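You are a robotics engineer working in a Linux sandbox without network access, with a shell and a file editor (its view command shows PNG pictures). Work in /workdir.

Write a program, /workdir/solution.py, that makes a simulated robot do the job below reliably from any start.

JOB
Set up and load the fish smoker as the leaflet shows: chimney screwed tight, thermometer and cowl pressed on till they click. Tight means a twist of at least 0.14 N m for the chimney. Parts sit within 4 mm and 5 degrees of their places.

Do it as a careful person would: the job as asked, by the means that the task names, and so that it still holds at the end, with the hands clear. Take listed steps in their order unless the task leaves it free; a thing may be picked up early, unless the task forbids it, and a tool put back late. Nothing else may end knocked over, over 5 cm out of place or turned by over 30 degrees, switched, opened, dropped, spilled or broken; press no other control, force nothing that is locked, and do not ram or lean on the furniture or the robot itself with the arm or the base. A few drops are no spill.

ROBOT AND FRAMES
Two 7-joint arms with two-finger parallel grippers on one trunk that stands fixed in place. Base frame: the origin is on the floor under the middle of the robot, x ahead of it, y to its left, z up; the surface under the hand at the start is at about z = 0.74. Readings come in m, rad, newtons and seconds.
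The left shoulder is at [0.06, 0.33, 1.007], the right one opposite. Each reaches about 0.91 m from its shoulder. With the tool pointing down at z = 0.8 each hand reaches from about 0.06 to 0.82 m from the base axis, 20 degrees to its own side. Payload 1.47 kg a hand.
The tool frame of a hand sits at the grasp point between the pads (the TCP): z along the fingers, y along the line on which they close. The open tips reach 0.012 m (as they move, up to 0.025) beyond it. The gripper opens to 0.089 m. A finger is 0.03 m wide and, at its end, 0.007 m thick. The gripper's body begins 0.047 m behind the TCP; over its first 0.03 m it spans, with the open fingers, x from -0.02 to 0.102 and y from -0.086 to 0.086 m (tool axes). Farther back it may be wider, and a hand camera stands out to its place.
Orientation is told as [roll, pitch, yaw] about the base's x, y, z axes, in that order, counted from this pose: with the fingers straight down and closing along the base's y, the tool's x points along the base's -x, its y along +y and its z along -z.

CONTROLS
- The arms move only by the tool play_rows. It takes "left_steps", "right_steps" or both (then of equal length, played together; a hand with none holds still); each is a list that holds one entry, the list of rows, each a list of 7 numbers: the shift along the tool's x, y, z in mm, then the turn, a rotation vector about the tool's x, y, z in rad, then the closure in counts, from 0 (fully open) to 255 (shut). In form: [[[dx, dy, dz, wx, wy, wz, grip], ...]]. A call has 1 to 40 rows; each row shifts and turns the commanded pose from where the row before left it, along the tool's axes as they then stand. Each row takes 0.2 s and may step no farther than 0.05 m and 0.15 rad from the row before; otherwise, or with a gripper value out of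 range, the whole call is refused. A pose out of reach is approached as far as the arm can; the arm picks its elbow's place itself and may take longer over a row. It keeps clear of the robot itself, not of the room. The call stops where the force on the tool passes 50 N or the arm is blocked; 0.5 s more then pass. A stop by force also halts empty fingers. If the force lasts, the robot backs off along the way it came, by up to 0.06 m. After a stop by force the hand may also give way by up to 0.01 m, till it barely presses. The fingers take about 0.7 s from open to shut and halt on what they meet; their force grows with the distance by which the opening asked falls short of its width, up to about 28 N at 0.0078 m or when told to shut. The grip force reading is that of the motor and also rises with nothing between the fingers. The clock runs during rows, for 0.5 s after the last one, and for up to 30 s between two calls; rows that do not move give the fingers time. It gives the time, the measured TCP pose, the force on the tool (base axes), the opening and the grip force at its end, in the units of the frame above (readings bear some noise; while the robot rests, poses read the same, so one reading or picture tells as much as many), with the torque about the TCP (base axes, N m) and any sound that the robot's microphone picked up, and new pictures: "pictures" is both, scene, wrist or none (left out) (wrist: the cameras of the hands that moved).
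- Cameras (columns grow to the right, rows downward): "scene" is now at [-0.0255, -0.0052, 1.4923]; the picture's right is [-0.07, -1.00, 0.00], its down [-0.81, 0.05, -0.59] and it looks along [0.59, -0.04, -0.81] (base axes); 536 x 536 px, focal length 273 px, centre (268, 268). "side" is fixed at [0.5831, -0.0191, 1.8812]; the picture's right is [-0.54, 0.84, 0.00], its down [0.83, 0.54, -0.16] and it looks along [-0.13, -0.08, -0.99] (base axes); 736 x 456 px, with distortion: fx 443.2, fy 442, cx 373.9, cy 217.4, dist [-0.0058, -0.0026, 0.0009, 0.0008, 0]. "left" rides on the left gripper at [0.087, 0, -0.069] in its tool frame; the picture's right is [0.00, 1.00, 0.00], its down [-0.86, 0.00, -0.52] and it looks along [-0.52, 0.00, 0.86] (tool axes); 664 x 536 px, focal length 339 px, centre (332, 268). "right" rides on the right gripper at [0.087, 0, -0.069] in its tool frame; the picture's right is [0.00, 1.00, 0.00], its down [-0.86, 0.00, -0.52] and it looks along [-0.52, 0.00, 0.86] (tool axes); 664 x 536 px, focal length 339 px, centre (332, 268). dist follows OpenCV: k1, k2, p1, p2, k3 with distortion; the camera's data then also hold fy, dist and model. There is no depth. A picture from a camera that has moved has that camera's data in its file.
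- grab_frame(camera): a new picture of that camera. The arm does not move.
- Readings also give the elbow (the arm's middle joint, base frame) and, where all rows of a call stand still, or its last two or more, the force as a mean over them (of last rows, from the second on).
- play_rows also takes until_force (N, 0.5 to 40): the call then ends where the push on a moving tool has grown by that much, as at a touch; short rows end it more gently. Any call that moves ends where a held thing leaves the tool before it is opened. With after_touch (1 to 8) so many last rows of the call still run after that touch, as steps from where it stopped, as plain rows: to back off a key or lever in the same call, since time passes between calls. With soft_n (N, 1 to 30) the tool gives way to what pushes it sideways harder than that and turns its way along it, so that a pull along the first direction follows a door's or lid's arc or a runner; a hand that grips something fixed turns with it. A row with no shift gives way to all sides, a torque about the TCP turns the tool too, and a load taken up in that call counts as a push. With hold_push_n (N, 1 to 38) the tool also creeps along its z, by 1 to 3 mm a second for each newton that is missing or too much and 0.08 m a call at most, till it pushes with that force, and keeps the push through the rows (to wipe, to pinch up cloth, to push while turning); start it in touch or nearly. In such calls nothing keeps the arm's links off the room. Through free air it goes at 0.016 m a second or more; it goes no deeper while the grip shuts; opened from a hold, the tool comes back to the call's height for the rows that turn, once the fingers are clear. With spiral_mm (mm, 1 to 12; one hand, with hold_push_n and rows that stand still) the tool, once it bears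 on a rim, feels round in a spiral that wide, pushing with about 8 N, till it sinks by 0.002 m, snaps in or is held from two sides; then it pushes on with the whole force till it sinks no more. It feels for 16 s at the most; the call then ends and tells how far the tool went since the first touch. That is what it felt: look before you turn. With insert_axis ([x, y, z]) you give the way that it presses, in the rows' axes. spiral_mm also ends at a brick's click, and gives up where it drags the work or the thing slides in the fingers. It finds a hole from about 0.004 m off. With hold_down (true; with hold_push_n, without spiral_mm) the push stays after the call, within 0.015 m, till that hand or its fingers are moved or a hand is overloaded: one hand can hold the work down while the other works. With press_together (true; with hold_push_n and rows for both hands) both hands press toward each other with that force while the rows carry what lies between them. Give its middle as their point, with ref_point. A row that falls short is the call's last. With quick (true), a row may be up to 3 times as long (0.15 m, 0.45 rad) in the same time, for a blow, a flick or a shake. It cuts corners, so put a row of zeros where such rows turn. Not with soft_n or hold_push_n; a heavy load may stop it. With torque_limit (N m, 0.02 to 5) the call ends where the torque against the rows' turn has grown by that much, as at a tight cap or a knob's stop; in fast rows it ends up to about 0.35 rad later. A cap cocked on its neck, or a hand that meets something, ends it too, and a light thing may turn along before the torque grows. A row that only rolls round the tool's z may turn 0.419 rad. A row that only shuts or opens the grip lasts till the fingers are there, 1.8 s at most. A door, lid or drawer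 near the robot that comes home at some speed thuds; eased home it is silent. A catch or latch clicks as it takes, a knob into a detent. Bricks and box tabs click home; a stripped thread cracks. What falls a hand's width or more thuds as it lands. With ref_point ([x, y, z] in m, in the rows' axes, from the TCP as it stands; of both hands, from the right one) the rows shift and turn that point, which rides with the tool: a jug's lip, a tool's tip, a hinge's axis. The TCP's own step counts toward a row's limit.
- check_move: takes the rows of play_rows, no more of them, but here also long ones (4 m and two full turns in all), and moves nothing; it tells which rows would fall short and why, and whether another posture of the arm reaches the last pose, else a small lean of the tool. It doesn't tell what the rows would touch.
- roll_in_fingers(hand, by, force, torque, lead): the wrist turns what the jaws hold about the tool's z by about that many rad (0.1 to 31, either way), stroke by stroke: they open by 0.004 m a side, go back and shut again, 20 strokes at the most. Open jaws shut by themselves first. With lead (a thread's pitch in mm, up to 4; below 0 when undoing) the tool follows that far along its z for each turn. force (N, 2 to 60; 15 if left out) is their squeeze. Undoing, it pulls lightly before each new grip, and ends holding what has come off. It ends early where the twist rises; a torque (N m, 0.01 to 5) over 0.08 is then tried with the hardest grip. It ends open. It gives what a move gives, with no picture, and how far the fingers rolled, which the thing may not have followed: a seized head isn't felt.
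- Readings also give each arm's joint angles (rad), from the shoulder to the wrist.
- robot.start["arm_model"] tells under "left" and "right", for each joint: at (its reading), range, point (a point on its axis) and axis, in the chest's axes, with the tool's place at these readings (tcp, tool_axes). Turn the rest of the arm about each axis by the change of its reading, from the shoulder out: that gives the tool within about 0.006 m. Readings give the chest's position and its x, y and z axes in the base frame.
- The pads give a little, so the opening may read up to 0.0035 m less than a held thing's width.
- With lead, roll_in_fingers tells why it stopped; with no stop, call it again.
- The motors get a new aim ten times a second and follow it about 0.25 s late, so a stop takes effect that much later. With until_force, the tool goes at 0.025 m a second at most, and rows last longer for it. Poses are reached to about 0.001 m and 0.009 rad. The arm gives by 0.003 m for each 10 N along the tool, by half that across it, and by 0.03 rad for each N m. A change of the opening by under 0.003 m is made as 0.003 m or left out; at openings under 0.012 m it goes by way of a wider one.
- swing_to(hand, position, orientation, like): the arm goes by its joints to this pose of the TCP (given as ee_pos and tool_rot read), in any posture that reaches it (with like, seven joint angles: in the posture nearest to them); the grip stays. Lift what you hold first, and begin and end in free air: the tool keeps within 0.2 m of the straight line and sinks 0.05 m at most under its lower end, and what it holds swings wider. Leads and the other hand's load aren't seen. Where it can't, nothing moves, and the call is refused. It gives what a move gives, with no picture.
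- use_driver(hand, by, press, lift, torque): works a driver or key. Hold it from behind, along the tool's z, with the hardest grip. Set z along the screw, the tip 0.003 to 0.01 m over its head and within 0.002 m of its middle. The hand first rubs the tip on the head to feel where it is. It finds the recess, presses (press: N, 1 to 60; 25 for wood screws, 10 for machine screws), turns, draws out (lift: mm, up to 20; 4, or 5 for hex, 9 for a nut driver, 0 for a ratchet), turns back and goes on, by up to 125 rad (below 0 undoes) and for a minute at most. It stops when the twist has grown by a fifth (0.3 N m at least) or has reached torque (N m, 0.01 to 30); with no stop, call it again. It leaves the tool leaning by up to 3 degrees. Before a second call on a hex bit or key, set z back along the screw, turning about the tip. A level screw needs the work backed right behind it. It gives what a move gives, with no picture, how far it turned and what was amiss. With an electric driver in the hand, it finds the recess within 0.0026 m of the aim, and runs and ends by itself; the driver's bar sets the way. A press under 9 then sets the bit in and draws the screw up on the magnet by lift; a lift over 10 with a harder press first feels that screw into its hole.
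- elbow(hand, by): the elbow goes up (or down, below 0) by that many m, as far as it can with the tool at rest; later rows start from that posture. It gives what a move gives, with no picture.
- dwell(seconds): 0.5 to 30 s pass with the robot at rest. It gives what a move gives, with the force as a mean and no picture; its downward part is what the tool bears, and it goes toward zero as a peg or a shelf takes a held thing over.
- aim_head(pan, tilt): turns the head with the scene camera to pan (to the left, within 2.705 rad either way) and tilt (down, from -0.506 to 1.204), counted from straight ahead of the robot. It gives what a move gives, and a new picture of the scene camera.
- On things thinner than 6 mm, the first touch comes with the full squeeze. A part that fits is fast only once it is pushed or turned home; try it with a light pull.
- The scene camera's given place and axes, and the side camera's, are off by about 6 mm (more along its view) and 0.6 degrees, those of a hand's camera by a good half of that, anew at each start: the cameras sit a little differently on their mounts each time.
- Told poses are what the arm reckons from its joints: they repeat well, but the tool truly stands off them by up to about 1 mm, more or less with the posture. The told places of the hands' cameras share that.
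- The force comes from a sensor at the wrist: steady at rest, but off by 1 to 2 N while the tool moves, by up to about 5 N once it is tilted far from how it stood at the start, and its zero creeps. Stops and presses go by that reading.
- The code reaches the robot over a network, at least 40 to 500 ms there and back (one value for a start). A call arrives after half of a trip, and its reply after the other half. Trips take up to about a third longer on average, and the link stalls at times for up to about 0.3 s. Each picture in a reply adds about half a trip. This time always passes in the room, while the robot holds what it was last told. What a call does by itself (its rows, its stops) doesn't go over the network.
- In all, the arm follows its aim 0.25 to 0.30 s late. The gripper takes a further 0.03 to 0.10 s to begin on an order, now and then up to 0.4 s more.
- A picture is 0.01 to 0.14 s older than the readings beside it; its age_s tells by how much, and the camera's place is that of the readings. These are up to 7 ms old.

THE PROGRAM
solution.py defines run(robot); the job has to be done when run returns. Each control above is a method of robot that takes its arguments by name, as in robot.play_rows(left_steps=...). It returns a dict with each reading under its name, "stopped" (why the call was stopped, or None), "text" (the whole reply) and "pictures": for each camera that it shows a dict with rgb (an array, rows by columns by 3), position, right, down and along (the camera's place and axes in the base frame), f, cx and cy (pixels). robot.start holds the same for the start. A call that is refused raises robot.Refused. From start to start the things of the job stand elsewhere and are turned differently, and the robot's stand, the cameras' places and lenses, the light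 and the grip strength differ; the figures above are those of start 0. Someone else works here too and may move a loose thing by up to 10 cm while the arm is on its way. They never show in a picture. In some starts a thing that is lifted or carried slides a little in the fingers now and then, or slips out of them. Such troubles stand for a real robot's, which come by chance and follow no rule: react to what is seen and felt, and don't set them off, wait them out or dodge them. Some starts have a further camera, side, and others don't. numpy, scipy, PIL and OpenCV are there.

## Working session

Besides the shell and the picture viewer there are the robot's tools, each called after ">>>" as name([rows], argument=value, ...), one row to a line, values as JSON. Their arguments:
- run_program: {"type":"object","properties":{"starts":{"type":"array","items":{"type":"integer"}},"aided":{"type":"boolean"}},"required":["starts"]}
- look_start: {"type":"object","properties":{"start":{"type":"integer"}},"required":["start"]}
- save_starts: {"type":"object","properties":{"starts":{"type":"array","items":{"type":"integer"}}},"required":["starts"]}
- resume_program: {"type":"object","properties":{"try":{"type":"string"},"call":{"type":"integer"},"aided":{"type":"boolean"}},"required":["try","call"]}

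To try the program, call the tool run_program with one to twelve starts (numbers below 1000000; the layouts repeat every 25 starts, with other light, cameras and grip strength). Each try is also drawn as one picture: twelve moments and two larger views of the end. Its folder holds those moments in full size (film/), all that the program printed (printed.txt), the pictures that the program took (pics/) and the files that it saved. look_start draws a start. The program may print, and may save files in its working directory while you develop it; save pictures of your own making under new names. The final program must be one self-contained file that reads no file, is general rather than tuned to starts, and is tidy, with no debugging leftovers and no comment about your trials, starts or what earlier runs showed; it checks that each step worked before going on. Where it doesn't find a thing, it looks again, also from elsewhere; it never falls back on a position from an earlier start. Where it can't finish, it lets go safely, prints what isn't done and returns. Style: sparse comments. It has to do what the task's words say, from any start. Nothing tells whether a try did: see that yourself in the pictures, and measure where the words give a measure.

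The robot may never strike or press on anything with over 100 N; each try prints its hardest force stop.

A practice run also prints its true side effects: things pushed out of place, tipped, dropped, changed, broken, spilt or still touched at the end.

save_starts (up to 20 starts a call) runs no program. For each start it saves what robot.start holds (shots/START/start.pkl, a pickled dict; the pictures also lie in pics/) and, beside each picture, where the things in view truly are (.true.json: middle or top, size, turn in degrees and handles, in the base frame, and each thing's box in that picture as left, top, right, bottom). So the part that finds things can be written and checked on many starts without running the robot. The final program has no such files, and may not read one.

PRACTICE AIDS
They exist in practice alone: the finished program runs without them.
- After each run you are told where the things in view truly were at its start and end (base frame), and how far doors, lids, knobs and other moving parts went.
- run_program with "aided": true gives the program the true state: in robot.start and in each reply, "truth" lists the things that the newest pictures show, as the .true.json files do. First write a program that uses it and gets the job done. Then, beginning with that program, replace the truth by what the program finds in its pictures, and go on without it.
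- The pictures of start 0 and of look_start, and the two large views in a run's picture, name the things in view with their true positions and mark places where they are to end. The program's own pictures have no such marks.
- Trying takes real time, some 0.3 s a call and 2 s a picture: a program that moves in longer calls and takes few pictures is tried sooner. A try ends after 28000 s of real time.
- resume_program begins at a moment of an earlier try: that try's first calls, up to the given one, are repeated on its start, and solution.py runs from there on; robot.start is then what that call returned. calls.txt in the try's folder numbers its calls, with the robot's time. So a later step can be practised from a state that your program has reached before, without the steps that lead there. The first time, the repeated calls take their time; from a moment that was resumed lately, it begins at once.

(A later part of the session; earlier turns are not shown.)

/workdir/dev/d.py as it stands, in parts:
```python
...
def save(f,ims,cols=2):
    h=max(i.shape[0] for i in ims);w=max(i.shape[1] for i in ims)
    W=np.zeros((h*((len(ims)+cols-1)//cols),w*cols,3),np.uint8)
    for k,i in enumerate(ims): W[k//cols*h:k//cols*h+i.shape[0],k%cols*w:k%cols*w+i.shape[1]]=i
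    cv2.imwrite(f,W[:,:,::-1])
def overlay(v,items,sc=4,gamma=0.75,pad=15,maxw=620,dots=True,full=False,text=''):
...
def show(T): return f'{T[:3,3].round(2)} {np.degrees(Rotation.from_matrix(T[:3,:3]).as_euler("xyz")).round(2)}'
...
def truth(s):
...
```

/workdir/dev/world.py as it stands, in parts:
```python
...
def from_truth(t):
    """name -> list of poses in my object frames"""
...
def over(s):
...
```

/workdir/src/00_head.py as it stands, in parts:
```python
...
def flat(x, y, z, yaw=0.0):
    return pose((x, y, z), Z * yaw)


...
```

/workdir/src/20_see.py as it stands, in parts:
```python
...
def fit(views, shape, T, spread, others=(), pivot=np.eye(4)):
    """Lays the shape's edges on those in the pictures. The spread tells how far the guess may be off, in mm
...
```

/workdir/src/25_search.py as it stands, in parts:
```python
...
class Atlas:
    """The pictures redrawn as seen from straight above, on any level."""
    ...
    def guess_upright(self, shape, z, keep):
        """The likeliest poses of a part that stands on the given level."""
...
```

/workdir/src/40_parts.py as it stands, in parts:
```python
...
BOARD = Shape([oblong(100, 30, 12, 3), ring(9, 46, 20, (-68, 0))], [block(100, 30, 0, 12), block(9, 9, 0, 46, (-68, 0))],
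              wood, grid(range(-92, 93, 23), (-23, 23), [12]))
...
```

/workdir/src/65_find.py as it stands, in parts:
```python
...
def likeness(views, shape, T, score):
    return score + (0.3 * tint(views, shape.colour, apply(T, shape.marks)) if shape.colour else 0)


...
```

```bash
cd /workdir && cat src/65_find.py src/70_job.py src/80_work.py
```

```text
# ---------------------------------------------------------------- finding

def likeness(views, shape, T, score):
    return score + (0.3 * tint(views, shape.colour, apply(T, shape.marks)) if shape.colour else 0)


def find_upright(atlas, part, levels, twins):
    """The best pose of a part on one of the levels, away from its twins, and the share of its edges seen."""
    guesses = [T for z in levels for T in atlas.guess_upright(part.shape, z, 4 + len(twins))
               if all(norm(T[:3, 3] - twin[:3, 3]) > 35 for twin in twins)]
    if len(part.turns) == 1:
        guesses += [T @ flat(0, 0, 0, np.pi) for T in guesses]
    fits = [fit(atlas.views, part.shape, T, part.spread) for T in guesses]
    return max(fits, key=lambda found: likeness(atlas.views, part.shape, *found))


def find_round(views, part, centres, reach, things):
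    """The best pose of a turned part that lies near one of the centres and rests on something."""
    def merit(found):
        room = clearance(found[0], part.balls(np.eye(4)), things)[0]
        return likeness(views, part.shape, *found) - 0.02 * max(0, abs(room) - 4)

    fits = [fit(views, part.shape, T, (4, 4, 4, 12, 12, 0), things)
            for centre in centres for T in guess_round(views, part.shape, centre, reach, 4)]
    fits = [fit(views, part.shape, T, (2, 2, 2, 5, 5, 0), things) for T, _ in sorted(fits, key=merit)[-3:]]
    return max(fits, key=merit, default=(None, 0.0))


# ---------------------------------------------------------------- the scene and the plans

class Scene:
    def __init__(self, robot):
        self.state = dict(robot.start)
        self.hands = [Hand(robot, self.state, name) for name in ("left", "right")]
        self.box = Part("fire box", BOX)
        self.stand, self.board = Part("rod stand", STAND, turns=1), Part("board", BOARD, turns=1)
        self.pans = [Part("wood chip pan", PAN, PAN_GRIPS, floor=4, rise=60) for _ in range(2)]
        self.plate = Part("drip plate", PLATE, PLATE_GRIPS, floor=10, rise=35, spread=(8, 8, 8, 8, 8, 5))
        self.chamber = Part("smoke chamber", CHAMBER, CHAMBER_GRIPS, floor=4, rise=45)
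        rod = dict(rise=125, slants=(0, 45, -45, 90, -90), spread=(7, 7, 1.5, 0.3, 2, 3))
        self.sprats = [Part("sprat rod", SPRATS, ROD_GRIPS, **rod) for _ in range(4)]
        self.salmon = [Part("salmon rod", SALMON, ROD_GRIPS, **rod) for _ in range(2)]
        self.lid = Part("smoker lid", LID, LID_GRIPS, turns=1, floor=4, rise=50)
        fitting = dict(turns=12, spread=(5, 5, 4, 8, 8, 0))
        self.chimney = Part("chimney", CHIMNEY, CHIMNEY_GRIPS, CHIMNEY_HOLDS, rise=40, **fitting)
        self.thermometer = Part("thermometer", THERMOMETER, THERMOMETER_GRIPS, THERMOMETER_HOLDS, rise=55, **fitting)
        self.cowl = Part("chimney cowl", COWL, COWL_GRIPS, COWL_HOLDS, rise=30, **fitting)
        self.parts = [self.box, self.stand, self.board, *self.pans, self.plate, self.chamber, *self.sprats,
                      *self.salmon, self.lid, self.chimney, self.thermometer, self.cowl]
        self.fences = []

    def other(self, hand):
        return self.hands[hand is self.hands[0]]

    def things(self, *but):
        return [(p.shape, p.pose) for p in self.parts if p.local is not None and p not in but]

    def obstacles(self, *but):
        return self.things(*but) + self.fences

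    def locate(self, atlas, part):
        """Searches the overview for a part that is in no hand; tells whether it was found."""
        if part.round:
            things = self.things(part, *[hand.load for hand in self.hands])
            places = np.dstack([atlas.places, np.full(atlas.places.shape[:2], TABLE + 8)])
            allowed = norm(places - self.board.pose[:3, 3], axis=2) < 300
            for shape, T in things:
                local = apply(inv(T), places)[..., :2]
                if shape in (BOX, CHAMBER, LID):
                    allowed &= ((local < shape.bounds[0][:2] - 5) | (local > shape.bounds[1][:2] + 5)).any(2)
            centres = atlas.blobs(part.shape.colour, TABLE + 25, allowed, 4)
            T, score = find_round(atlas.views, part, centres, (18, 18, 15), things)
        else:
            twins = [p.pose for p in self.parts if p.shape is part.shape and p is not part and p.local is not None]
            T, score = find_upright(atlas, part, [TABLE + part.floor], twins)
        self.log("locate", part, atlas.views, T, score)
        if score > FOUND:
            part.set(T, None)
        return score > FOUND

    def way(self, hand, start, goal, opening, load=None, held=None):
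        other = self.other(hand)
        balls = np.vstack([gripper_balls(opening), load.balls(held)]) if load else gripper_balls(opening)
        return route(hand.chain, start, goal, balls, self.obstacles(load) + [(Balls(gripper_balls(89)), other.rest)])

    def picks(self, hand, part, grips):
        """The grips that this hand can take, cheapest first."""
        poses = np.array([part.pose @ g.pose for g in grips])
        cost = np.array([g.cost for g in grips]) + np.where(poses[:, 2, 2] < -0.45, 0, np.inf)
        free = np.flatnonzero(np.isfinite(cost))
        if len(free):
            widths = [grips[i].width + 2 * GAP for i in free]
            cost[free] += rate(hand.chain, poses[free], widths, self.obstacles(part), HOVER)
        return [(cost[i], grips[i]) for i in np.argsort(cost) if np.isfinite(cost[i])]

    def entries(self, part):
        """The poses above the seat from which the part slides in freely."""
        skin, things = part.balls(np.eye(4)), self.things(part)
        lines = [[part.seat @ pose(s * T[:3, 3] + (1 - s) * NEAR * Z) for s in np.linspace(0, 1, 12)] for T in part.entries]
        return [lines[0][-1]] + [line[-1] for line in lines[1:] if clearance(line, skin, things).min() > 0.5]

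    def puts(self, hand, part, grips):
        """The ways to seat the part with these grips: cost, grip, turn in the seat, and entry pose."""
        ways = list(itertools.product(grips, part.turns))
        poses = np.array([part.seat @ turn @ grip.pose for grip, turn in ways])
        cost = rate(hand.chain, poses, [grip.width + 2 * RELEASE for grip, _ in ways], self.obstacles(part), CLEAR)
        entries = self.entries(part)
        ways = [(c + 0.7 * (entry is not entries[0]), grip, turn, entry)
                for c, (grip, turn) in zip(cost, ways) if np.isfinite(c) for entry in entries]
        reach = hand.chain.solve([entry @ turn @ grip.pose for _, grip, turn, entry in ways])[1] if ways else []
        return sorted([(way[0] + c / 2, *way[1:]) for way, c in zip(ways, reach) if np.isfinite(c)], key=first)

    def plan(self, part):
        """The cheapest way to take the part to its seat: cost, hand and grip."""
        options = []
        for hand in self.hands:
            picks = {grip: cost for cost, grip in self.picks(hand, part, part.grips)[:24]}
            if picks:
                options += [(cost + picks[grip], hand, grip, entry @ turn @ grip.pose)
                            for cost, grip, turn, entry in self.puts(hand, part, picks)]
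        for cost, hand, grip, goal in sorted(options, key=first)[:12]:
            if self.way(hand, part.pose @ grip.pose, goal, grip.width, part, inv(grip.pose)):
                return cost, hand, grip
        return np.inf, None, None

    def share(self, parts, base, places):
        """Gives each part one of the places, and sorts them so that none stands in the way of a later one."""
        costs = np.zeros((len(parts), len(places)))
        for (i, part), (j, place) in itertools.product(enumerate(parts), enumerate(places)):
            part.base, part.place = base, place
            costs[i, j] = min(self.plan(part)[0], 100)
        for i, j in zip(*linear_sum_assignment(costs ** 2)):
            parts[i].place = places[j]
        stood = {part: (part.pose, part.on) for part in parts}

        def cost_as_last(last):
            for part in parts:
                part.set(*stood[part] if part is last else (part.seat, base))
            return self.plan(last)[0]

        order = sorted(parts, key=cost_as_last, reverse=True)
        for part in parts:
            part.set(*stood[part])
        return order


# ---------------------------------------------------------------- picking and placing

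FOUND = 0.33


class Worker(Scene):
    def travel(self, hand, goal):
        path = self.way(hand, hand.pose, goal, hand.opening, hand.load, hand.load and hand.load.local)
        if path is None:
            raise Trouble(f"the {hand.name} hand has no clear way")
        hand.move(*path)

    def park(self, hand):
        if norm(hand.pose - hand.rest) > 5:
            try:
                self.travel(hand, hand.rest)
            except Trouble:
                inward = unit((hand.chain.shoulder - hand.pose[:3, 3]) * [1, 1, 0])
                up = shifted(hand.pose, Z * max(0, 1100 - hand.pose[2, 3]))
                hand.play(hand.rows([shifted(hand.pose, 40 * Z), shifted(up, 60 * inward)]))
        if norm(hand.pose - hand.rest) > 5 or hand.twisted():
            hand.swing(hand.rest)

    def use(self, hand):
        self.park(self.other(hand))
        if hand.twisted():
            self.park(hand)

    def refit(self, part, views, spread):
        T, score = fit(views, part.shape, part.pose, spread, self.things(part, *[h.load for h in self.hands]))
        self.log("fit", part, views, T, score)
        if score < FOUND:
            raise Missing(part)
        part.set(T, part.on)

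    def refit_held(self, hand, views):
        part = hand.load
        middle = inv(part.local) @ pose(Z * (tip_reach(hand.opening) - 8))
        T, score = fit(views, part.shape, part.pose, (4, 0.15, 4, 4 if part is self.chamber else 0.5, 6, 0.4), self.things(part), middle)
        self.log("held", part, views, T, score)
        if score < FOUND:
            raise Trouble(f"the {part.name} does not sit in the fingers as it should")
        part.set(T, hand)

    def inspect(self, hand, part, hover):
        """Measures the part from beside the hover pose and from that pose."""
        asides = np.array([shifted(hover @ pose(v), 15 * Z) for v in (40 * Y, -40 * Y, -40 * X, 40 * X)])
        cost = rate(hand.chain, asides, [hand.opening] * 4, self.obstacles(), 0)
        views = []
        for T in [asides[cost.argmin()]] * int(cost.min() < np.inf) + [hover]:
            self.travel(hand, T)
            views.append(hand.look())
        self.refit(part, views, part.spread)

    def grasp(self, hand, part, grip):
        goal = part.pose @ grip.pose
        hand.move(backed(goal, 40))
        if hand.feel(goal, 6, 4) > 2.5:
            hand.move(backed(goal, HOVER))
            raise Trouble(f"the fingers met something at the {part.name}")
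        hand.shut()
        self.log("grip", part, hand)
        if not -4.5 < hand.opening - grip.width < 2.5:
            self.let_go(hand, grip.width + 2 * GAP)
            raise Missing(part)
        hand.load = part
        part.set(hand.pose @ inv(grip.pose), hand)

    def let_go(self, hand, width):
        hand.open(width)
        hand.load = None
        hand.move(backed(hand.pose, CLEAR))

    def pick(self, part):
        measured = None
        for _ in range(4):
            _, hand, grip = self.plan(part)
            if hand is None:
                raise Trouble(f"no grip takes the {part.name} to its place")
            self.use(hand)
            hand.open(grip.width + 2 * GAP)
            hover = backed(part.pose @ grip.pose, HOVER)
            if measured is hand:
                self.travel(hand, hover)
                self.grasp(hand, part, grip)
                return hand
            self.inspect(hand, part, hover)
            measured = hand
        raise Trouble(f"no hand suits the {part.name}")

    def bring(self, hand):
        """Carries the load to just above its seat, measuring both on the way."""
        part = hand.load
        ways = self.puts(hand, part, [Held(hand)])
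        for _, _, turn, entry in ways:
            if self.way(hand, hand.pose, entry @ turn @ inv(part.local), hand.opening, part, part.local):
                break
        else:
            raise Trouble(f"the {part.name} has no way to its place")
        above = inv(part.seat) @ entry
        self.travel(hand, entry @ turn @ inv(part.local))
        views = []
        for stop in (above, pose(NEAR * Z)):
            if views:
                hand.move(*[part.seat @ T @ turn @ inv(part.local) for T in (above, stop)], step=20)
            views.append(hand.look())
            self.refit_held(hand, views[-1:])
            part.base.level()
            self.refit(part.base, views, (4, 4, 1, 0.3, 0.3, 2))
        return part.seat @ turn @ inv(part.local)

    def lower(self, hand, goal):
        """Lowers the load till it rests, and tries to either side where it catches on an edge."""
        part = hand.load
        for x, y in ((0, 0), (1.5, 0), (-1.5, 0), (0, 1.5), (0, -1.5)):
            aim = shifted(goal, part.seat[:3, :3] @ (x, y, 0))
            hand.move(shifted(aim, (NEAR - 3) * Z))
            hand.feel(shifted(aim, -6 * Z), 6, 1.2)
            self.log("down", part, hand, goal)
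            if hand.pose[2, 3] - goal[2, 3] < 6:
                return
        raise Trouble(f"the {part.name} does not go down into its place")

    def put(self, hand):
        part = hand.load
        self.lower(hand, self.bring(hand))
        part.set(part.pose, part.base)
        self.let_go(hand, hand.opening + 2 * RELEASE + 2)
        views = [hand.look()]
        self.refit(part, views, (3, 3, 2, 2, 2, 3))
        self.log("misfit", part, part.misfit())
```

```bash
cd /workdir && cat dev/dbg.py dev/x2.py dev/x3.py dev/world.py dev/t1.py dev/t3.py dev/mont.py dev/d.py && ls runs
```

```text
# ---------------------------------------------------------------- dev
import pickle,time
np.set_printoptions(precision=1,suppress=True,linewidth=200)
def _delta(A,B):
    D=inv(A)@B;return np.r_[D[:3,3],np.degrees(rotvec(D))]
_N=[0]
def _draw(tag,views,items):
    views=views[-1:]
    ims=[]
    for v in views:
        im=cv2.resize(v.rgb,None,fx=1.5,fy=1.5,interpolation=cv2.INTER_CUBIC)
        for k,p in enumerate(items(v)):
            for q in (p+0.5)*1.5-0.5: cv2.circle(im,tuple(np.round(q*8).astype(int)),8,[(255,0,0),(0,255,0)][k%2],-1,cv2.LINE_AA,3)
        ims.append(im)
    cv2.imwrite(f'f{_N[0]:03d}_{tag}.jpg',np.hstack(ims)[:,:,::-1],[1,85])
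def _log(self,kind,part,*a):
    n=part.name.split()[-1] if 'rod' not in part.name else part.name.split()[0];t=f"{self.state['time']:.0f}"
    if kind in('fit','held'):
        views,T,score=a;_N[0]+=1
        print(t,_N[0],kind,n,_delta(part.pose,T),round(score,2))
        _draw(kind+'_'+n,views[-2:],lambda v:[v.trace(part.shape,T,self.things(part))[1]])
        with open('fits.pkl','ab') as f: pickle.dump((_N[0],kind,part.name,part.pose,T,score,[(cv2.imencode('.png',v.rgb)[1],v.T,v.f,v.centre,np.packbits(v.free),[([p.name for p in self.parts if p.shape is a][0],b) for a,b in v.loads]) for v in views],[(p.name,p.pose) for p in self.parts if p.local is not None and p is not part]),f)
    elif kind=='grip':
        h=a[0];print(t,'grip',n,h.name,round(h.opening,1),h.read('grasp_force'),'lean',round(np.degrees(angle(h.pose[:3,2],-Z))),h.read('force'),h.read('joint angles'))
    elif kind=='down':
        h,g=a;print(t,'down',n,h.pose[:3,3]-g[:3,3],h.read('force'),(self.state['stopped'] or '')[:40])
    else: print(t,kind,n,*[np.array(x) if isinstance(x,tuple) else x for x in a])
Worker.log=_log
def _truth(J,truth,only=None):
    P={}
    for u in truth:
        n=u['name'];c=np.array(u['centre'])*1000;y=rad(u['yaw']);z=u['foot_top_z'][0]*1000
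        if n in('thermometer','chimney','chimney cowl'): T=pose(c,Z*y)@pose(turn=Y*rad(u['tilt']))
        elif 'rod' in n and n!='rod stand': T=flat(c[0],c[1],838,y)
        elif n=='drip plate': T=flat(c[0],c[1],c[2]-13,y)
        else: T=flat(c[0],c[1],z,y)
        if not any(norm(T-U)<3 for U in P.get(n,[])): P.setdefault(n,[]).append(T)
    for p in J.parts:
        if P.get(p.name) and (only is None or p in only): p.set(P[p.name].pop(0),None)
    R=J.sprats+J.salmon;c=np.mean([r.pose[:3,3] for r in R],0)
    J.stand.set(flat(c[0],c[1],740,yaw_of(R[0].pose)),None)
    x,y=J.box.pose[:2,3]
    J.fences=[(Shape([line((0,0,0),(1,0,0))],[[[0,-330,-50],[200,330,290]]]),pose((x+125,y,740),Y*np.arctan(0.45))),
            (Shape([line((0,0,0),(1,0,0))],[[[-900,-200,0],[900,0,900]]]),pose((x,y-550,740)))]
def _calibrate(J,robot):
    for h in J.hands:
        P=[robot.start['pictures'][h.name]];h.swing(tool((420,h.side*300,1080),0));P.append(h.picture()[0]);h.swing(h.rest);P.append(h.picture()[0])
        h.mount,s=find_mount(P);print(h.name,_delta(MOUNT,h.mount),round(s,2))
import base64
class Counted:
    def __init__(s,r,n=0): s.r,s.n,s.start,s.Refused=r,n,r.start,r.Refused
    def __getattr__(s,k):
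        def f(**a):
            s.n+=1;return getattr(s.r,k)(**a)
        return f
def _ckpt(J,tag):
    ix=lambda o:None if o is None else (J.parts+J.hands).index(o)
    d=dict(n=J.hands[0].robot.n,state={k:v for k,v in J.state.items() if k not in('pictures','truth')},hands=[(h.mount,h.grip,ix(h.load)) for h in J.hands],
      parts=[(ix(p.on),p.local,ix(p.base),p.place) for p in J.parts],fences=[(s.blocks,T) for s,T in J.fences])
    pickle.dump(d,open(f"ck_{d['n']:03d}_{tag}.pkl",'wb'))
def _restore(cls,robot,blob):
    d=pickle.loads(base64.b64decode(blob));R=Counted(robot,d['n']);R.start={**d['state'],**robot.start};J=cls(R);A=J.parts+J.hands;ob=lambda i:None if i is None else A[i]
    for h,(m,g,l) in zip(J.hands,d['hands']): h.mount,h.grip,h.load=m,g,ob(l)
    for p,(o,l,b,pl) in zip(J.parts,d['parts']): p.on,p.local,p.base,p.place=ob(o),l,ob(b),pl
    J.fences=[(Shape([line((0,0,0),(1,0,0))],b),T) for b,T in d['fences']]
    return J
_mv=Hand.move
def _move(s,*goals,**k):
    p0=s.pose[:3,3];_mv(s,*goals,**k);open('moves.txt','a').write(f"{s.state['time']:.0f} {s.name} last {goals[-1][:3,3]-(goals[-2][:3,3] if len(goals)>1 else p0)} err {s.pose[:3,3]-goals[-1][:3,3]} rot {np.degrees(rotvec(s.pose@inv(goals[-1])))} q {s.read('joint angles')}\n")
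Hand.move=_move
CK=None
def run(robot):
    if CK: J=_restore(Worker,robot,CK)
    else: robot=Counted(robot);J=Worker(robot);_calibrate(J,robot);_truth(J,robot.start['truth'])
    def do(p,base=None,place=None):
        if p.on: return
        if base: p.base,p.place=base,place
        J.put(J.pick(p));_ckpt(J,p.name.replace(' ','_'))
    def group(P,base,places):
        for p in (P if P[0].base else J.share(P,base,places)): do(p)
    group(J.pans,J.box,[flat(31,0,9.5),flat(-31,0,9.5)])
    do(J.plate,J.box,flat(0,0,38));do(J.chamber,J.box,flat(0,0,45))
    for R,ix in((J.sprats,(0,2,3,5)),(J.salmon,(1,4))): group(R,J.chamber,[flat(SLOTS[i],0,103) for i in ix])
    do(J.lid,J.chamber,flat(0,0,130,0 if J.chamber.pose[:2,0]@[-0.3,-1]>0 else np.pi))
def run(robot):
    J=Worker(robot);out={'start':{k:v for k,v in robot.start.items() if k!='pictures'}}
    for h,ys in zip(J.hands,((280,20),(-450,-170))):
        P=[(robot.start['pictures'][h.name],h.pose)]
        poses=[tool((500,y,1150),0,rad(30)) for y in ys]+[tool((430,ys[1],1050),0,rad(25))]
        if h.name=='right':
            h.move(tool((450,-30,1080),np.pi,rad(-15)));P0=h.picture();out['leaflet']=P0
        h.swing(poses[0]);P.append(h.picture())
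        for T in poses[1:]:
            h.move(T);P.append(h.picture())
        h.move(h.rest);out[h.name]=P
        m,s=find_mount([p for p,_ in P])
    pickle.dump(out,open('over.pkl','wb'))
from d import *
def from_truth(t):
    """name -> list of poses in my object frames"""
    out={}
    for n,l in t.items():
        for u in l:
            c=np.array(u['centre'])*1000;y=rad(u['yaw']);z=u['foot_top_z'][0]*1000
            if n in('thermometer','chimney','chimney cowl'):
                a=rad(u['tilt']);T=pose(c,Z*y)@pose(turn=Y*a)
            elif 'rod' in n and n!='rod stand': T=flat(c[0],c[1],838,y)
            elif n=='drip plate': T=flat(c[0],c[1],c[2]-13,y)
            else: T=flat(c[0],c[1],z,y)
            out.setdefault(n,[]).append(T)
    return out
class Fake:
    def __init__(s,start): s.start=start
def fences(box):
    x,y=box[:2,3]
    return [(Shape([line((0,0,0),(1,0,0))],[[[0,-330,-50],[200,330,290]]]),pose((x+125,y,740),Y*np.arctan(0.45))),
            (Shape([line((0,0,0),(1,0,0))],[[[-900,-200,0],[900,0,900]]]),pose((x,y-550,740)))]
def job_of(s):
    st=pickle.load(open(f'/workdir/shots/{s}/start.pkl','rb'));J=Scene(Fake(st));P=from_truth(truth(s))
    for p in J.parts:
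        if P.get(p.name): p.set(P[p.name].pop(0),None)
    R=J.sprats+J.salmon;c=np.mean([r.pose[:3,3] for r in R],0)
    J.stand.set(flat(c[0],c[1],740,yaw_of(R[0].pose)),None)
    J.fences=fences(J.box.pose)
    for h in J.hands:
        J.state[h.name+'_ee_pos']=h.rest[:3,3]/1000;J.state[h.name+'_tool_rot']=Rotation.from_matrix(h.rest[:3,:3]@DOWN).as_euler('xyz')
    return J
def lean_of(g): return int(round(np.degrees(np.arccos(np.clip(-g.pose[2,2],-1,1)))))*(1 if g.pose[2,0]>=-1e-6 else -1)
SH={'fire box':'BOX','wood chip pan':'PAN','drip plate':'PLATE','smoke chamber':'CHAMBER','sprat rod':'SPRATS','salmon rod':'SALMON','smoker lid':'LID','chimney':'CHIMNEY','thermometer':'THERMOMETER','chimney cowl':'COWL','rod stand':'STAND','board':'BOARD'}
def fits(run,start='*'):
    out={}
    with open(glob.glob(f'/workdir/runs/{run:03d}_start{start}/fits.pkl')[0],'rb') as f:
        while True:
            try: n,kind,name,T0,T,score,vs,others=pickle.load(f)
            except EOFError: return out
            V=[]
            for png,VT,ff,c,free,*loads in vs:
                rgb=cv2.imdecode(png,1);V.append(View({'rgb':rgb,'f':ff,'cx':c[0]+.5,'cy':c[1]+.5},VT,np.unpackbits(free)[:rgb.shape[0]*rgb.shape[1]].reshape(rgb.shape[:2]),[(globals()[SH[a]],b) for a,b in (loads[0] if loads else [])]))
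            out[n]=dict(kind=kind,name=name,shape=globals()[SH[name]],T0=T0,T=T,score=score,views=V,others=[(globals()[SH[a]],b) for a,b in others])
def jointdims(items,make,d,free,widths=(2,1.5,1.5,1,1,0.8,0.8),dim_stiff=0.05):
    """items: [views, T, spread, others]; shared dims, separate poses"""
    d=dict(d)
    for w in widths:
        S=make(**d);S2=[make(**{**d,f:d[f]+0.01}) for f in free];A=[];b=[];m=[];n6=6*len(items)
        for k,(views,T,spread,others) in enumerate(items):
            for v in views:
                pts,pix,n=v.trace(S,T,others)
                if not len(pts): continue
                eye=apply(inv(T),v.eye);E=S.outline(eye)[:,:3]
                idx=np.array([np.argmin(((E-p)**2).sum(1)) for p in pts]);J=v.slopes(T,pts,n)
                R=np.zeros((len(pts),n6+len(free)));R[:,6*k:6*k+6]=J
                for j,s in enumerate(S2):
                    E2=s.outline(eye)[:,:3]
                    if len(E2)==len(E): R[:,n6+j]=(J[:,:3]*(E2[idx]-E[idx])/0.01).sum(1)
                o,me=peaks(v.contrast(pix,n,int(2*w+2)),w);A.append(R);b.append(o);m.append(me)
        A=np.vstack(A);b=np.concatenate(b);m=np.concatenate(m)
        st=np.r_[np.concatenate([0.1/(np.array(i[2],float)+1e-4)**2 for i in items]),np.full(len(free),dim_stiff)];x=np.zeros(A.shape[1])
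        for _ in range(6):
            W=A.T*m/(1+((b-A@x)/(0.5*w))**2);x=np.linalg.solve(W@A+np.diag(st),W@b)
        for k,i in enumerate(items): i[1]=nudged(i[1],x[6*k:6*k+6])
        for f,e in zip(free,x[n6:]): d[f]+=e
    print('score',m.mean().round(3),'med',np.median(np.abs(b)).round(2),{f:round(float(d[f]),2) for f in free})
    return d
def seg(a,b,n): return line(a,b,norm(np.subtract(b,a))/(n+0.5))
def over(s):
    f=sorted(glob.glob(f'/workdir/runs/01[5-9]_start{s}/over.pkl'))
    if not f: return None
    c=f'/tmp/over{s}.pkl';o=pickle.load(open(f[-1],'rb'))
    if not os.path.exists(c): pickle.dump({h:find_mount([p for p,_ in o[h]]) for h in('left','right')},open(c,'wb'))
    M=pickle.load(open(c,'rb'));o['mounts']=M
    o['views']=[View(p,T@M[h][0],free_pixels(p,M[h][0],88.9)) for h in('left','right') for p,T in o[h][1:]]
    return o
from world import *
Scene.log=lambda s,k,p,v,T,sc: s.__dict__.update(sc=sc)
for s in map(int,sys.argv[1:]):
    o=over(s)
    if not o: continue
    t0=time.time();A=Atlas(o['views']);P=from_truth(truth(s));R=P['sprat rod']+P['salmon rod'];c=np.mean([r[:3,3] for r in R],0);P['rod stand']=[flat(c[0],c[1],740,yaw_of(R[0]))];P['board']=P.get('fittings holder',[])
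    out=f"{s:2d} ";J=Scene(Fake(o['start']))
    for p in J.parts:
        if p.shape in (SPRATS,SALMON): continue
        J.locate(A,p)
        if p.local is None: out+=f"| {p.name} NONE";continue
        U=min(P.get(p.name) or [np.eye(4)],key=lambda U:norm(p.pose[:3,3]-U[:3,3]))
        a=np.degrees(angle(p.pose[:3,2],Z))-np.degrees(angle(U[:3,2],Z)) if p.round else np.degrees(wrap((yaw_of(p.pose)-yaw_of(U))*len(p.turns))/len(p.turns))
        out+=f"|{p.name.split()[-1][:4]} {J.sc*100:.0f} {norm(p.pose[:3,3]-U[:3,3]):.0f} {a:.0f}"
        if p is J.chimney: t1=time.time()
    pickle.dump([p.local for p in J.parts],open(f'/tmp/found{s}.pkl','wb'))
    print(out,round(t1-t0),round(time.time()-t0),flush=True)
from world import *
ims=[]
for s in (14,3,16):
    o=over(s);P=from_truth(truth(s));R=P['sprat rod']+P['salmon rod'];c=np.mean([r[:3,3] for r in R],0);T=flat(c[0],c[1],740,yaw_of(R[0]))
    T,sc=fit(o['views'],STAND,T,(4,4,1,.3,.3,2))
    ims+=[overlay(o['views'][k],[(STAND,T)],sc=2,maxw=520) for k in (0,1)]
save('/tmp/a.png',ims,3)
import sys,glob
from PIL import Image, ImageDraw
# usage: mont.py out cols scale rot files...
out,cols,sc,rot=sys.argv[1],int(sys.argv[2]),float(sys.argv[3]),int(sys.argv[4])
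fs=sys.argv[5:]
ims=[Image.open(f).convert('RGB').rotate(rot) for f in fs]
w=int(max(i.width for i in ims)*sc);h=int(max(i.height for i in ims)*sc)
W=Image.new('RGB',(w*cols,h*((len(ims)+cols-1)//cols)))
for i,im in enumerate(ims):
    im=im.resize((int(im.width*sc),int(im.height*sc)),Image.LANCZOS)
    ImageDraw.Draw(im).text((3,3),fs[i].split('/')[-1],fill=(255,255,0))
    W.paste(im,((i%cols)*w,(i//cols)*h))
W.save(out)
import sys,glob,json,pickle,os,time
for _f in sorted(glob.glob('/workdir/src/*.py')): exec(compile(open(_f).read(),_f,'exec'))
np.set_printoptions(precision=2,suppress=True,linewidth=200)
def told(c):
    return frame(np.array(c['position'])*1000,c['along'],c['down'])
def loadpic(f):
    c=json.load(open(f[:-4]+'.json'));c['rgb']=cv2.imread(f)[:,:,::-1].copy();return c
def save(f,ims,cols=2):
    h=max(i.shape[0] for i in ims);w=max(i.shape[1] for i in ims)
    W=np.zeros((h*((len(ims)+cols-1)//cols),w*cols,3),np.uint8)
    for k,i in enumerate(ims): W[k//cols*h:k//cols*h+i.shape[0],k%cols*w:k%cols*w+i.shape[1]]=i
    cv2.imwrite(f,W[:,:,::-1])
def overlay(v,items,sc=4,gamma=0.75,pad=15,maxw=620,dots=True,full=False,text=''):
    P=[v.trace(s,T)[1] for s,T in items];uv=np.vstack(P)
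    if not len(uv) and not full: return np.zeros((5,5,3),np.uint8)
    lo=np.zeros(2,int) if full else np.maximum(uv.min(0)-pad,0).astype(int);hi=np.array(v.rgb.shape[1::-1]) if full else (uv.max(0)+pad).astype(int)
    im=v.rgb[lo[1]:hi[1],lo[0]:hi[0]];sc=min(sc,maxw/max(im.shape[1],im.shape[0]*1.2))
    im=cv2.resize((255*(im/255.)**gamma).astype(np.uint8),None,fx=sc,fy=sc,interpolation=cv2.INTER_CUBIC if sc>1 else cv2.INTER_AREA)
    if dots:
      for k,p in enumerate(P):
        for q in ((p-lo+0.5)*sc-0.5): cv2.circle(im,tuple(np.round(q*8).astype(int)),8,[(255,0,0),(0,255,0),(255,0,255),(255,255,0)][k%4],-1,cv2.LINE_AA,3)
    if text: cv2.putText(im,text,(3,13),0,0.45,(255,255,0),1,cv2.LINE_AA)
    return im
def plane(v,O,ex,ey,res=0.25,gamma=0.8,grid=10,axes=(0,1)):
    a=np.arange(ex[0],ex[1],res);b=np.arange(ey[1],ey[0],-res)
    A,B=np.meshgrid(a,b);P=np.zeros(A.shape+(3,));P[...,axes[0]]=A;P[...,axes[1]]=B
    uv=v.project(apply(O,P)).astype(np.float32)
    im=cv2.remap(v.rgb,uv[...,0],uv[...,1],cv2.INTER_CUBIC);im=(255*(im/255.)**gamma).astype(np.uint8)
    if grid:
        o=im.copy()
        for g in range(int(np.ceil(ex[0]/grid))*grid,int(ex[1])+1,grid):
            x=int(round((g-ex[0])/res));cv2.line(o,(x,0),(x,o.shape[0]),(0,255,0),1)
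            for i in (im,o): cv2.putText(i,str(g),(x+1,10),0,0.33,(255,0,0))
        for g in range(int(np.ceil(ey[0]/grid))*grid,int(ey[1])+1,grid):
            y=int(round((ey[1]-g)/res));cv2.line(o,(0,y),(o.shape[1],y),(0,255,0),1)
            for i in (im,o): cv2.putText(i,str(g),(1,y-1),0,0.33,(255,0,0))
        im=cv2.addWeighted(im,0.75,o,0.25,0)
    return im
def show(T): return f'{T[:3,3].round(2)} {np.degrees(Rotation.from_matrix(T[:3,:3]).as_euler("xyz")).round(2)}'
def delta(A,B):
    D=inv(A)@B;return np.r_[D[:3,3],np.degrees(rotvec(D))]
FM=np.ones((536,664),np.uint8)
for sx in (1,-1):
    cv2.fillPoly(FM,[np.array([[332+sx*(x-332),y] for x,y in [(0,536),(0,470),(50,455),(140,320),(195,318),(225,400),(195,500),(332,500),(332,536)]],np.int32)],0)
def fitdims(views,make,d,free,T,spread,mounts=None,widths=(2.5,2,1.5,1,1,0.8),verbose=True):
    """joint pose, dims (and camera mount) fit"""
    d=dict(d);spread=np.array(spread,float);C=np.eye(4);T0=[v.T.copy() for v in views];d0=dict(d)
    for w in widths:
        S=make(**d);A=[];b=[];m=[]
        S2=[make(**{**d,f:d[f]+0.01}) for f in free]
        for v in views:
            pts,pix,n=v.trace(S,T)
            if not len(pts): continue
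            eye=apply(inv(T),v.eye);E=S.outline(eye)[:,:3]
            idx=np.array([np.argmin(((E-p)**2).sum(1)) for p in pts])
            J=v.slopes(T,pts,n)
            JD=[]
            for s in S2:
                E2=s.outline(eye)[:,:3]
                if len(E2)!=len(E): JD.append(np.zeros(len(pts)));continue
                JD.append((J[:,:3]*(E2[idx]-E[idx])/0.01).sum(1))
            JM=-v.slopes(v.T,apply(inv(v.T)@T,pts),n) if mounts else np.zeros((len(pts),6))
            o,me=peaks(v.contrast(pix,n,int(2*w+2)),w)
            A.append(np.column_stack([J,JM]+JD));b.append(o);m.append(me)
        A=np.vstack(A);b=np.concatenate(b);m=np.concatenate(m)
        st=np.r_[0.1/(spread+1e-4)**2,np.full(6,1e-3),np.full(len(free),0.05)];x=np.zeros(A.shape[1])
        for _ in range(6):
            W=A.T*m/(1+((b-A@x)/(0.5*w))**2);x=np.linalg.solve(W@A+np.diag(st),W@b)
        T=nudged(T,x[:6]);C=nudged(C,x[6:12])
        for v,t in zip(views,T0): v.T=t@C
        for f,e in zip(free,x[12:]): d[f]+=e
    if verbose:
        print(show(T),'score',m.mean().round(3),'med',np.median(np.abs(b)).round(2),{f:round(float(d[f]),2) for f in free})
        if mounts: print('mount change',delta(np.eye(4),C))
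    return T,d,C
from scipy.optimize import least_squares
def collect(views,S,Ts,w=1.0):
    obs=[]
    for v,T in zip(views,Ts):
        pts,pix,n=v.trace(S,T);E=S.outline(apply(inv(T),v.eye))[:,:3]
        idx=np.array([np.argmin(((E-p)**2).sum(1)) for p in pts])
        o,me=peaks(v.contrast(pix,n,4),w);obs.append((idx,pix+n*o[:,None],n,np.sqrt(me)))
    return obs
def truth(s):
    out={}
    for c in ('side','scene','left','right'):
        f=f'/workdir/shots/{s}/pics/000_{c}.true.json'
        if os.path.exists(f):
            for t in json.load(open(f))['things']:
                l=out.setdefault(t['name'],[])
                if not any(t['centre']==u['centre'] for u in l): l.append(t)
    return out
003_start10
004_start10
005_start23
006_start23
007_start10
008_start10
009_start23
010_start23
011_start22
012_start10
013_start10
014_start10
014_start23
015_start1
016_start0
016_start10
016_start11
016_start12
016_start2
016_start3
016_start4
016_start5
016_start6
016_start7
016_start8
016_start9
017_start13
017_start14
017_start15
017_start16
017_start17
017_start18
017_start19
017_start20
017_start21
017_start22
017_start23
017_start24
```

View /workdir/start0/pics/000_scene.png

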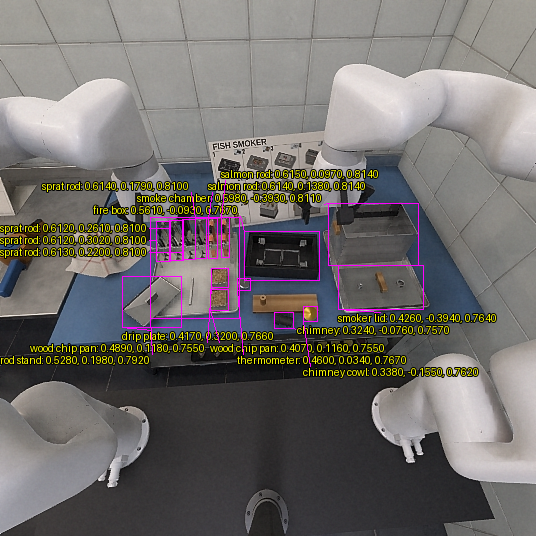

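```bash
cd /workdir/dev && cat > t4.py <<'E'
from world import *
ims=[]
for s in map(int,sys.argv[1:]):
    o=over(s)
    ims+=[o['views'][k].rgb[::-1,::-1] for k in (1,2,4,5)]
save('/tmp/a.png',[cv2.resize(i,None,fx=0.62,fy=0.62,interpolation=cv2.INTER_AREA) for i in ims],4)
E
python t4.py 8 2 3
```

```text
(no output)
```

View /tmp/a.png

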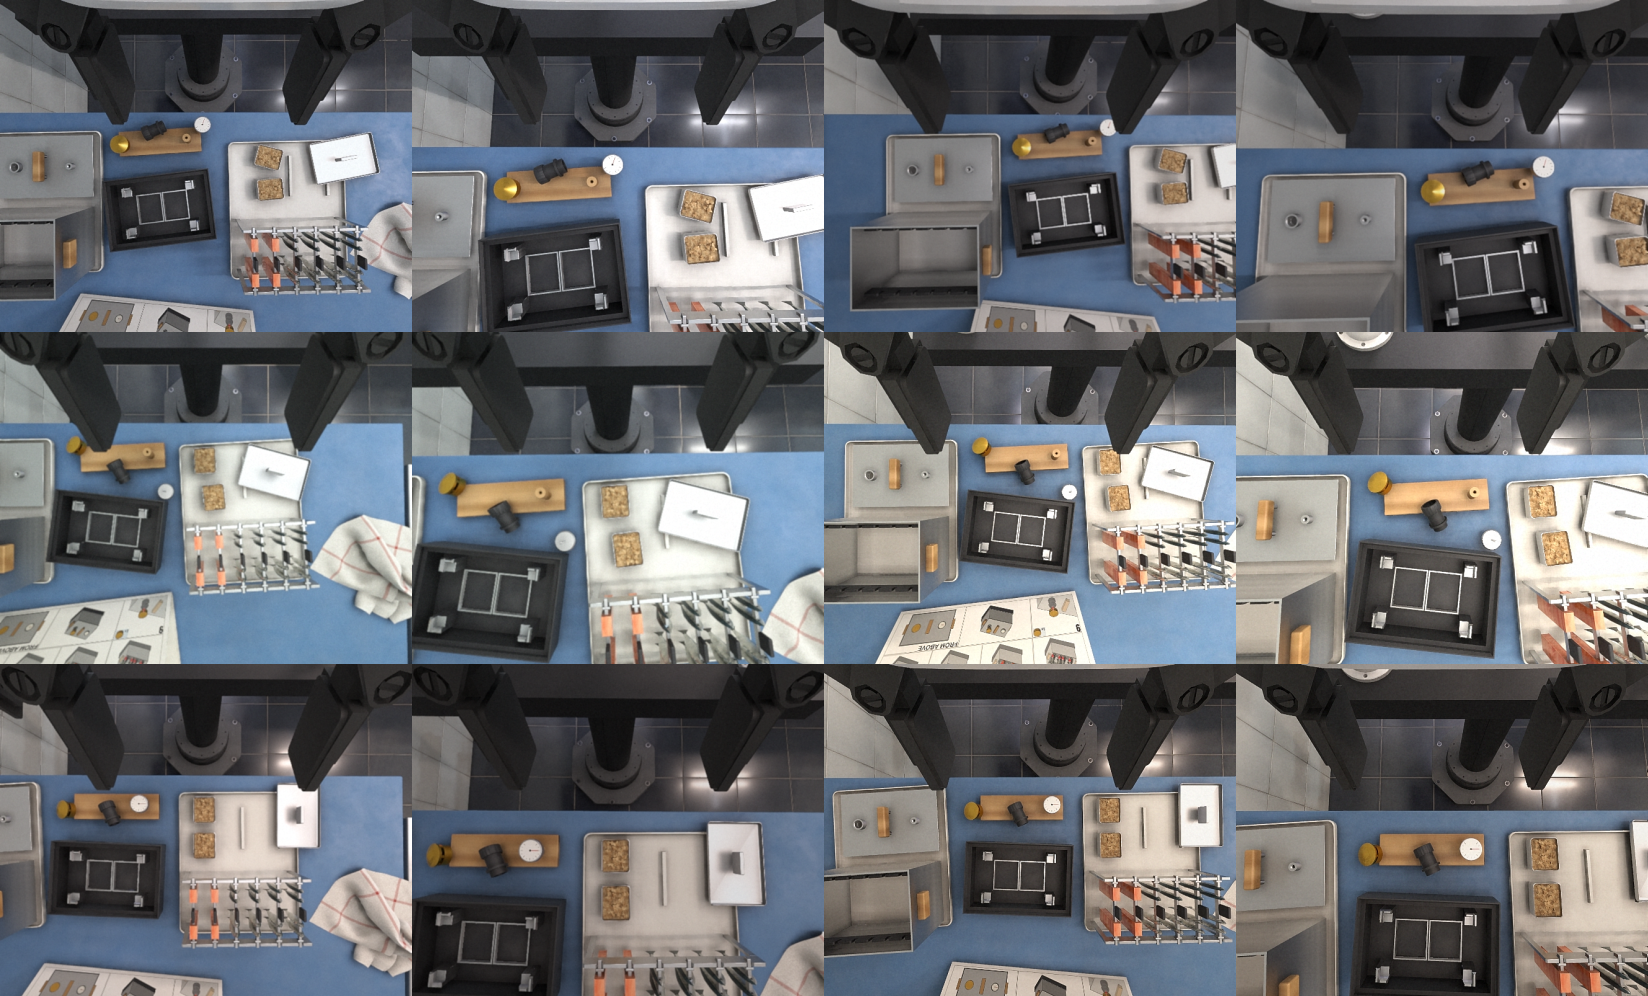

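```bash
cd /workdir/dev && cat > t5.py <<'E'
from world import *
ims=[]
for s in map(int,sys.argv[1:]):
    o=over(s);A=Atlas(o['views']);P=from_truth(truth(s))
    print(s,[show(T) for T in P.get('fittings holder',[])])
    for T in A.guess_upright(BOARD,740,4):
        for U in (T,T@flat(0,0,0,np.pi)):
            F,sc=fit(A.views,BOARD,U,(8,8,3,1,1,5));print('  ',show(F),round(sc,2),round(likeness(A.views,BOARD,F,sc),2))
    T,sc=fit(A.views,BOARD,P['fittings holder'][0],(8,8,3,1,1,5));print(' true',show(T),sc)
    ims+=[overlay(A.views[k],[(BOARD,T)],sc=3,maxw=520) for k in (1,2,5)]
save('/tmp/a.png',ims,3)
E
python t5.py 8 2
```

```text
8 []
   [476.29 -95.66 739.15] [ -0.17   0.8  -86.21] 0.33 0.58
   [476.63 -95.55 738.18] [-1.61 -0.91 93.68] 0.28 0.53
   [ 479.26 -140.67  736.93] [  1.73  -0.3  -86.56] 0.24 0.43
   [ 478.87 -140.65  736.25] [-1.2   0.92 93.23] 0.23 0.43
   [ 431.85 -386.7   744.61] [-8.21  4.72 91.32] 0.41 0.41
   [ 431.63 -384.61  743.65] [  7.89  -4.85 -88.68] 0.38 0.38
   [ 431.19 -349.75  741.65] [-8.88  5.17 91.32] 0.39 0.39
   [ 431.35 -348.59  742.24] [  9.05  -4.17 -88.82] 0.34 0.34Traceback (most recent call last):
  File "/workdir/dev/t5.py", line 9, in <module>
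    T,sc=fit(A.views,BOARD,P['fittings holder'][0],(8,8,3,1,1,5));print(' true',show(T),sc)
                           ~^^^^^^^^^^^^^^^^^^^
KeyError: 'fittings holder'
```

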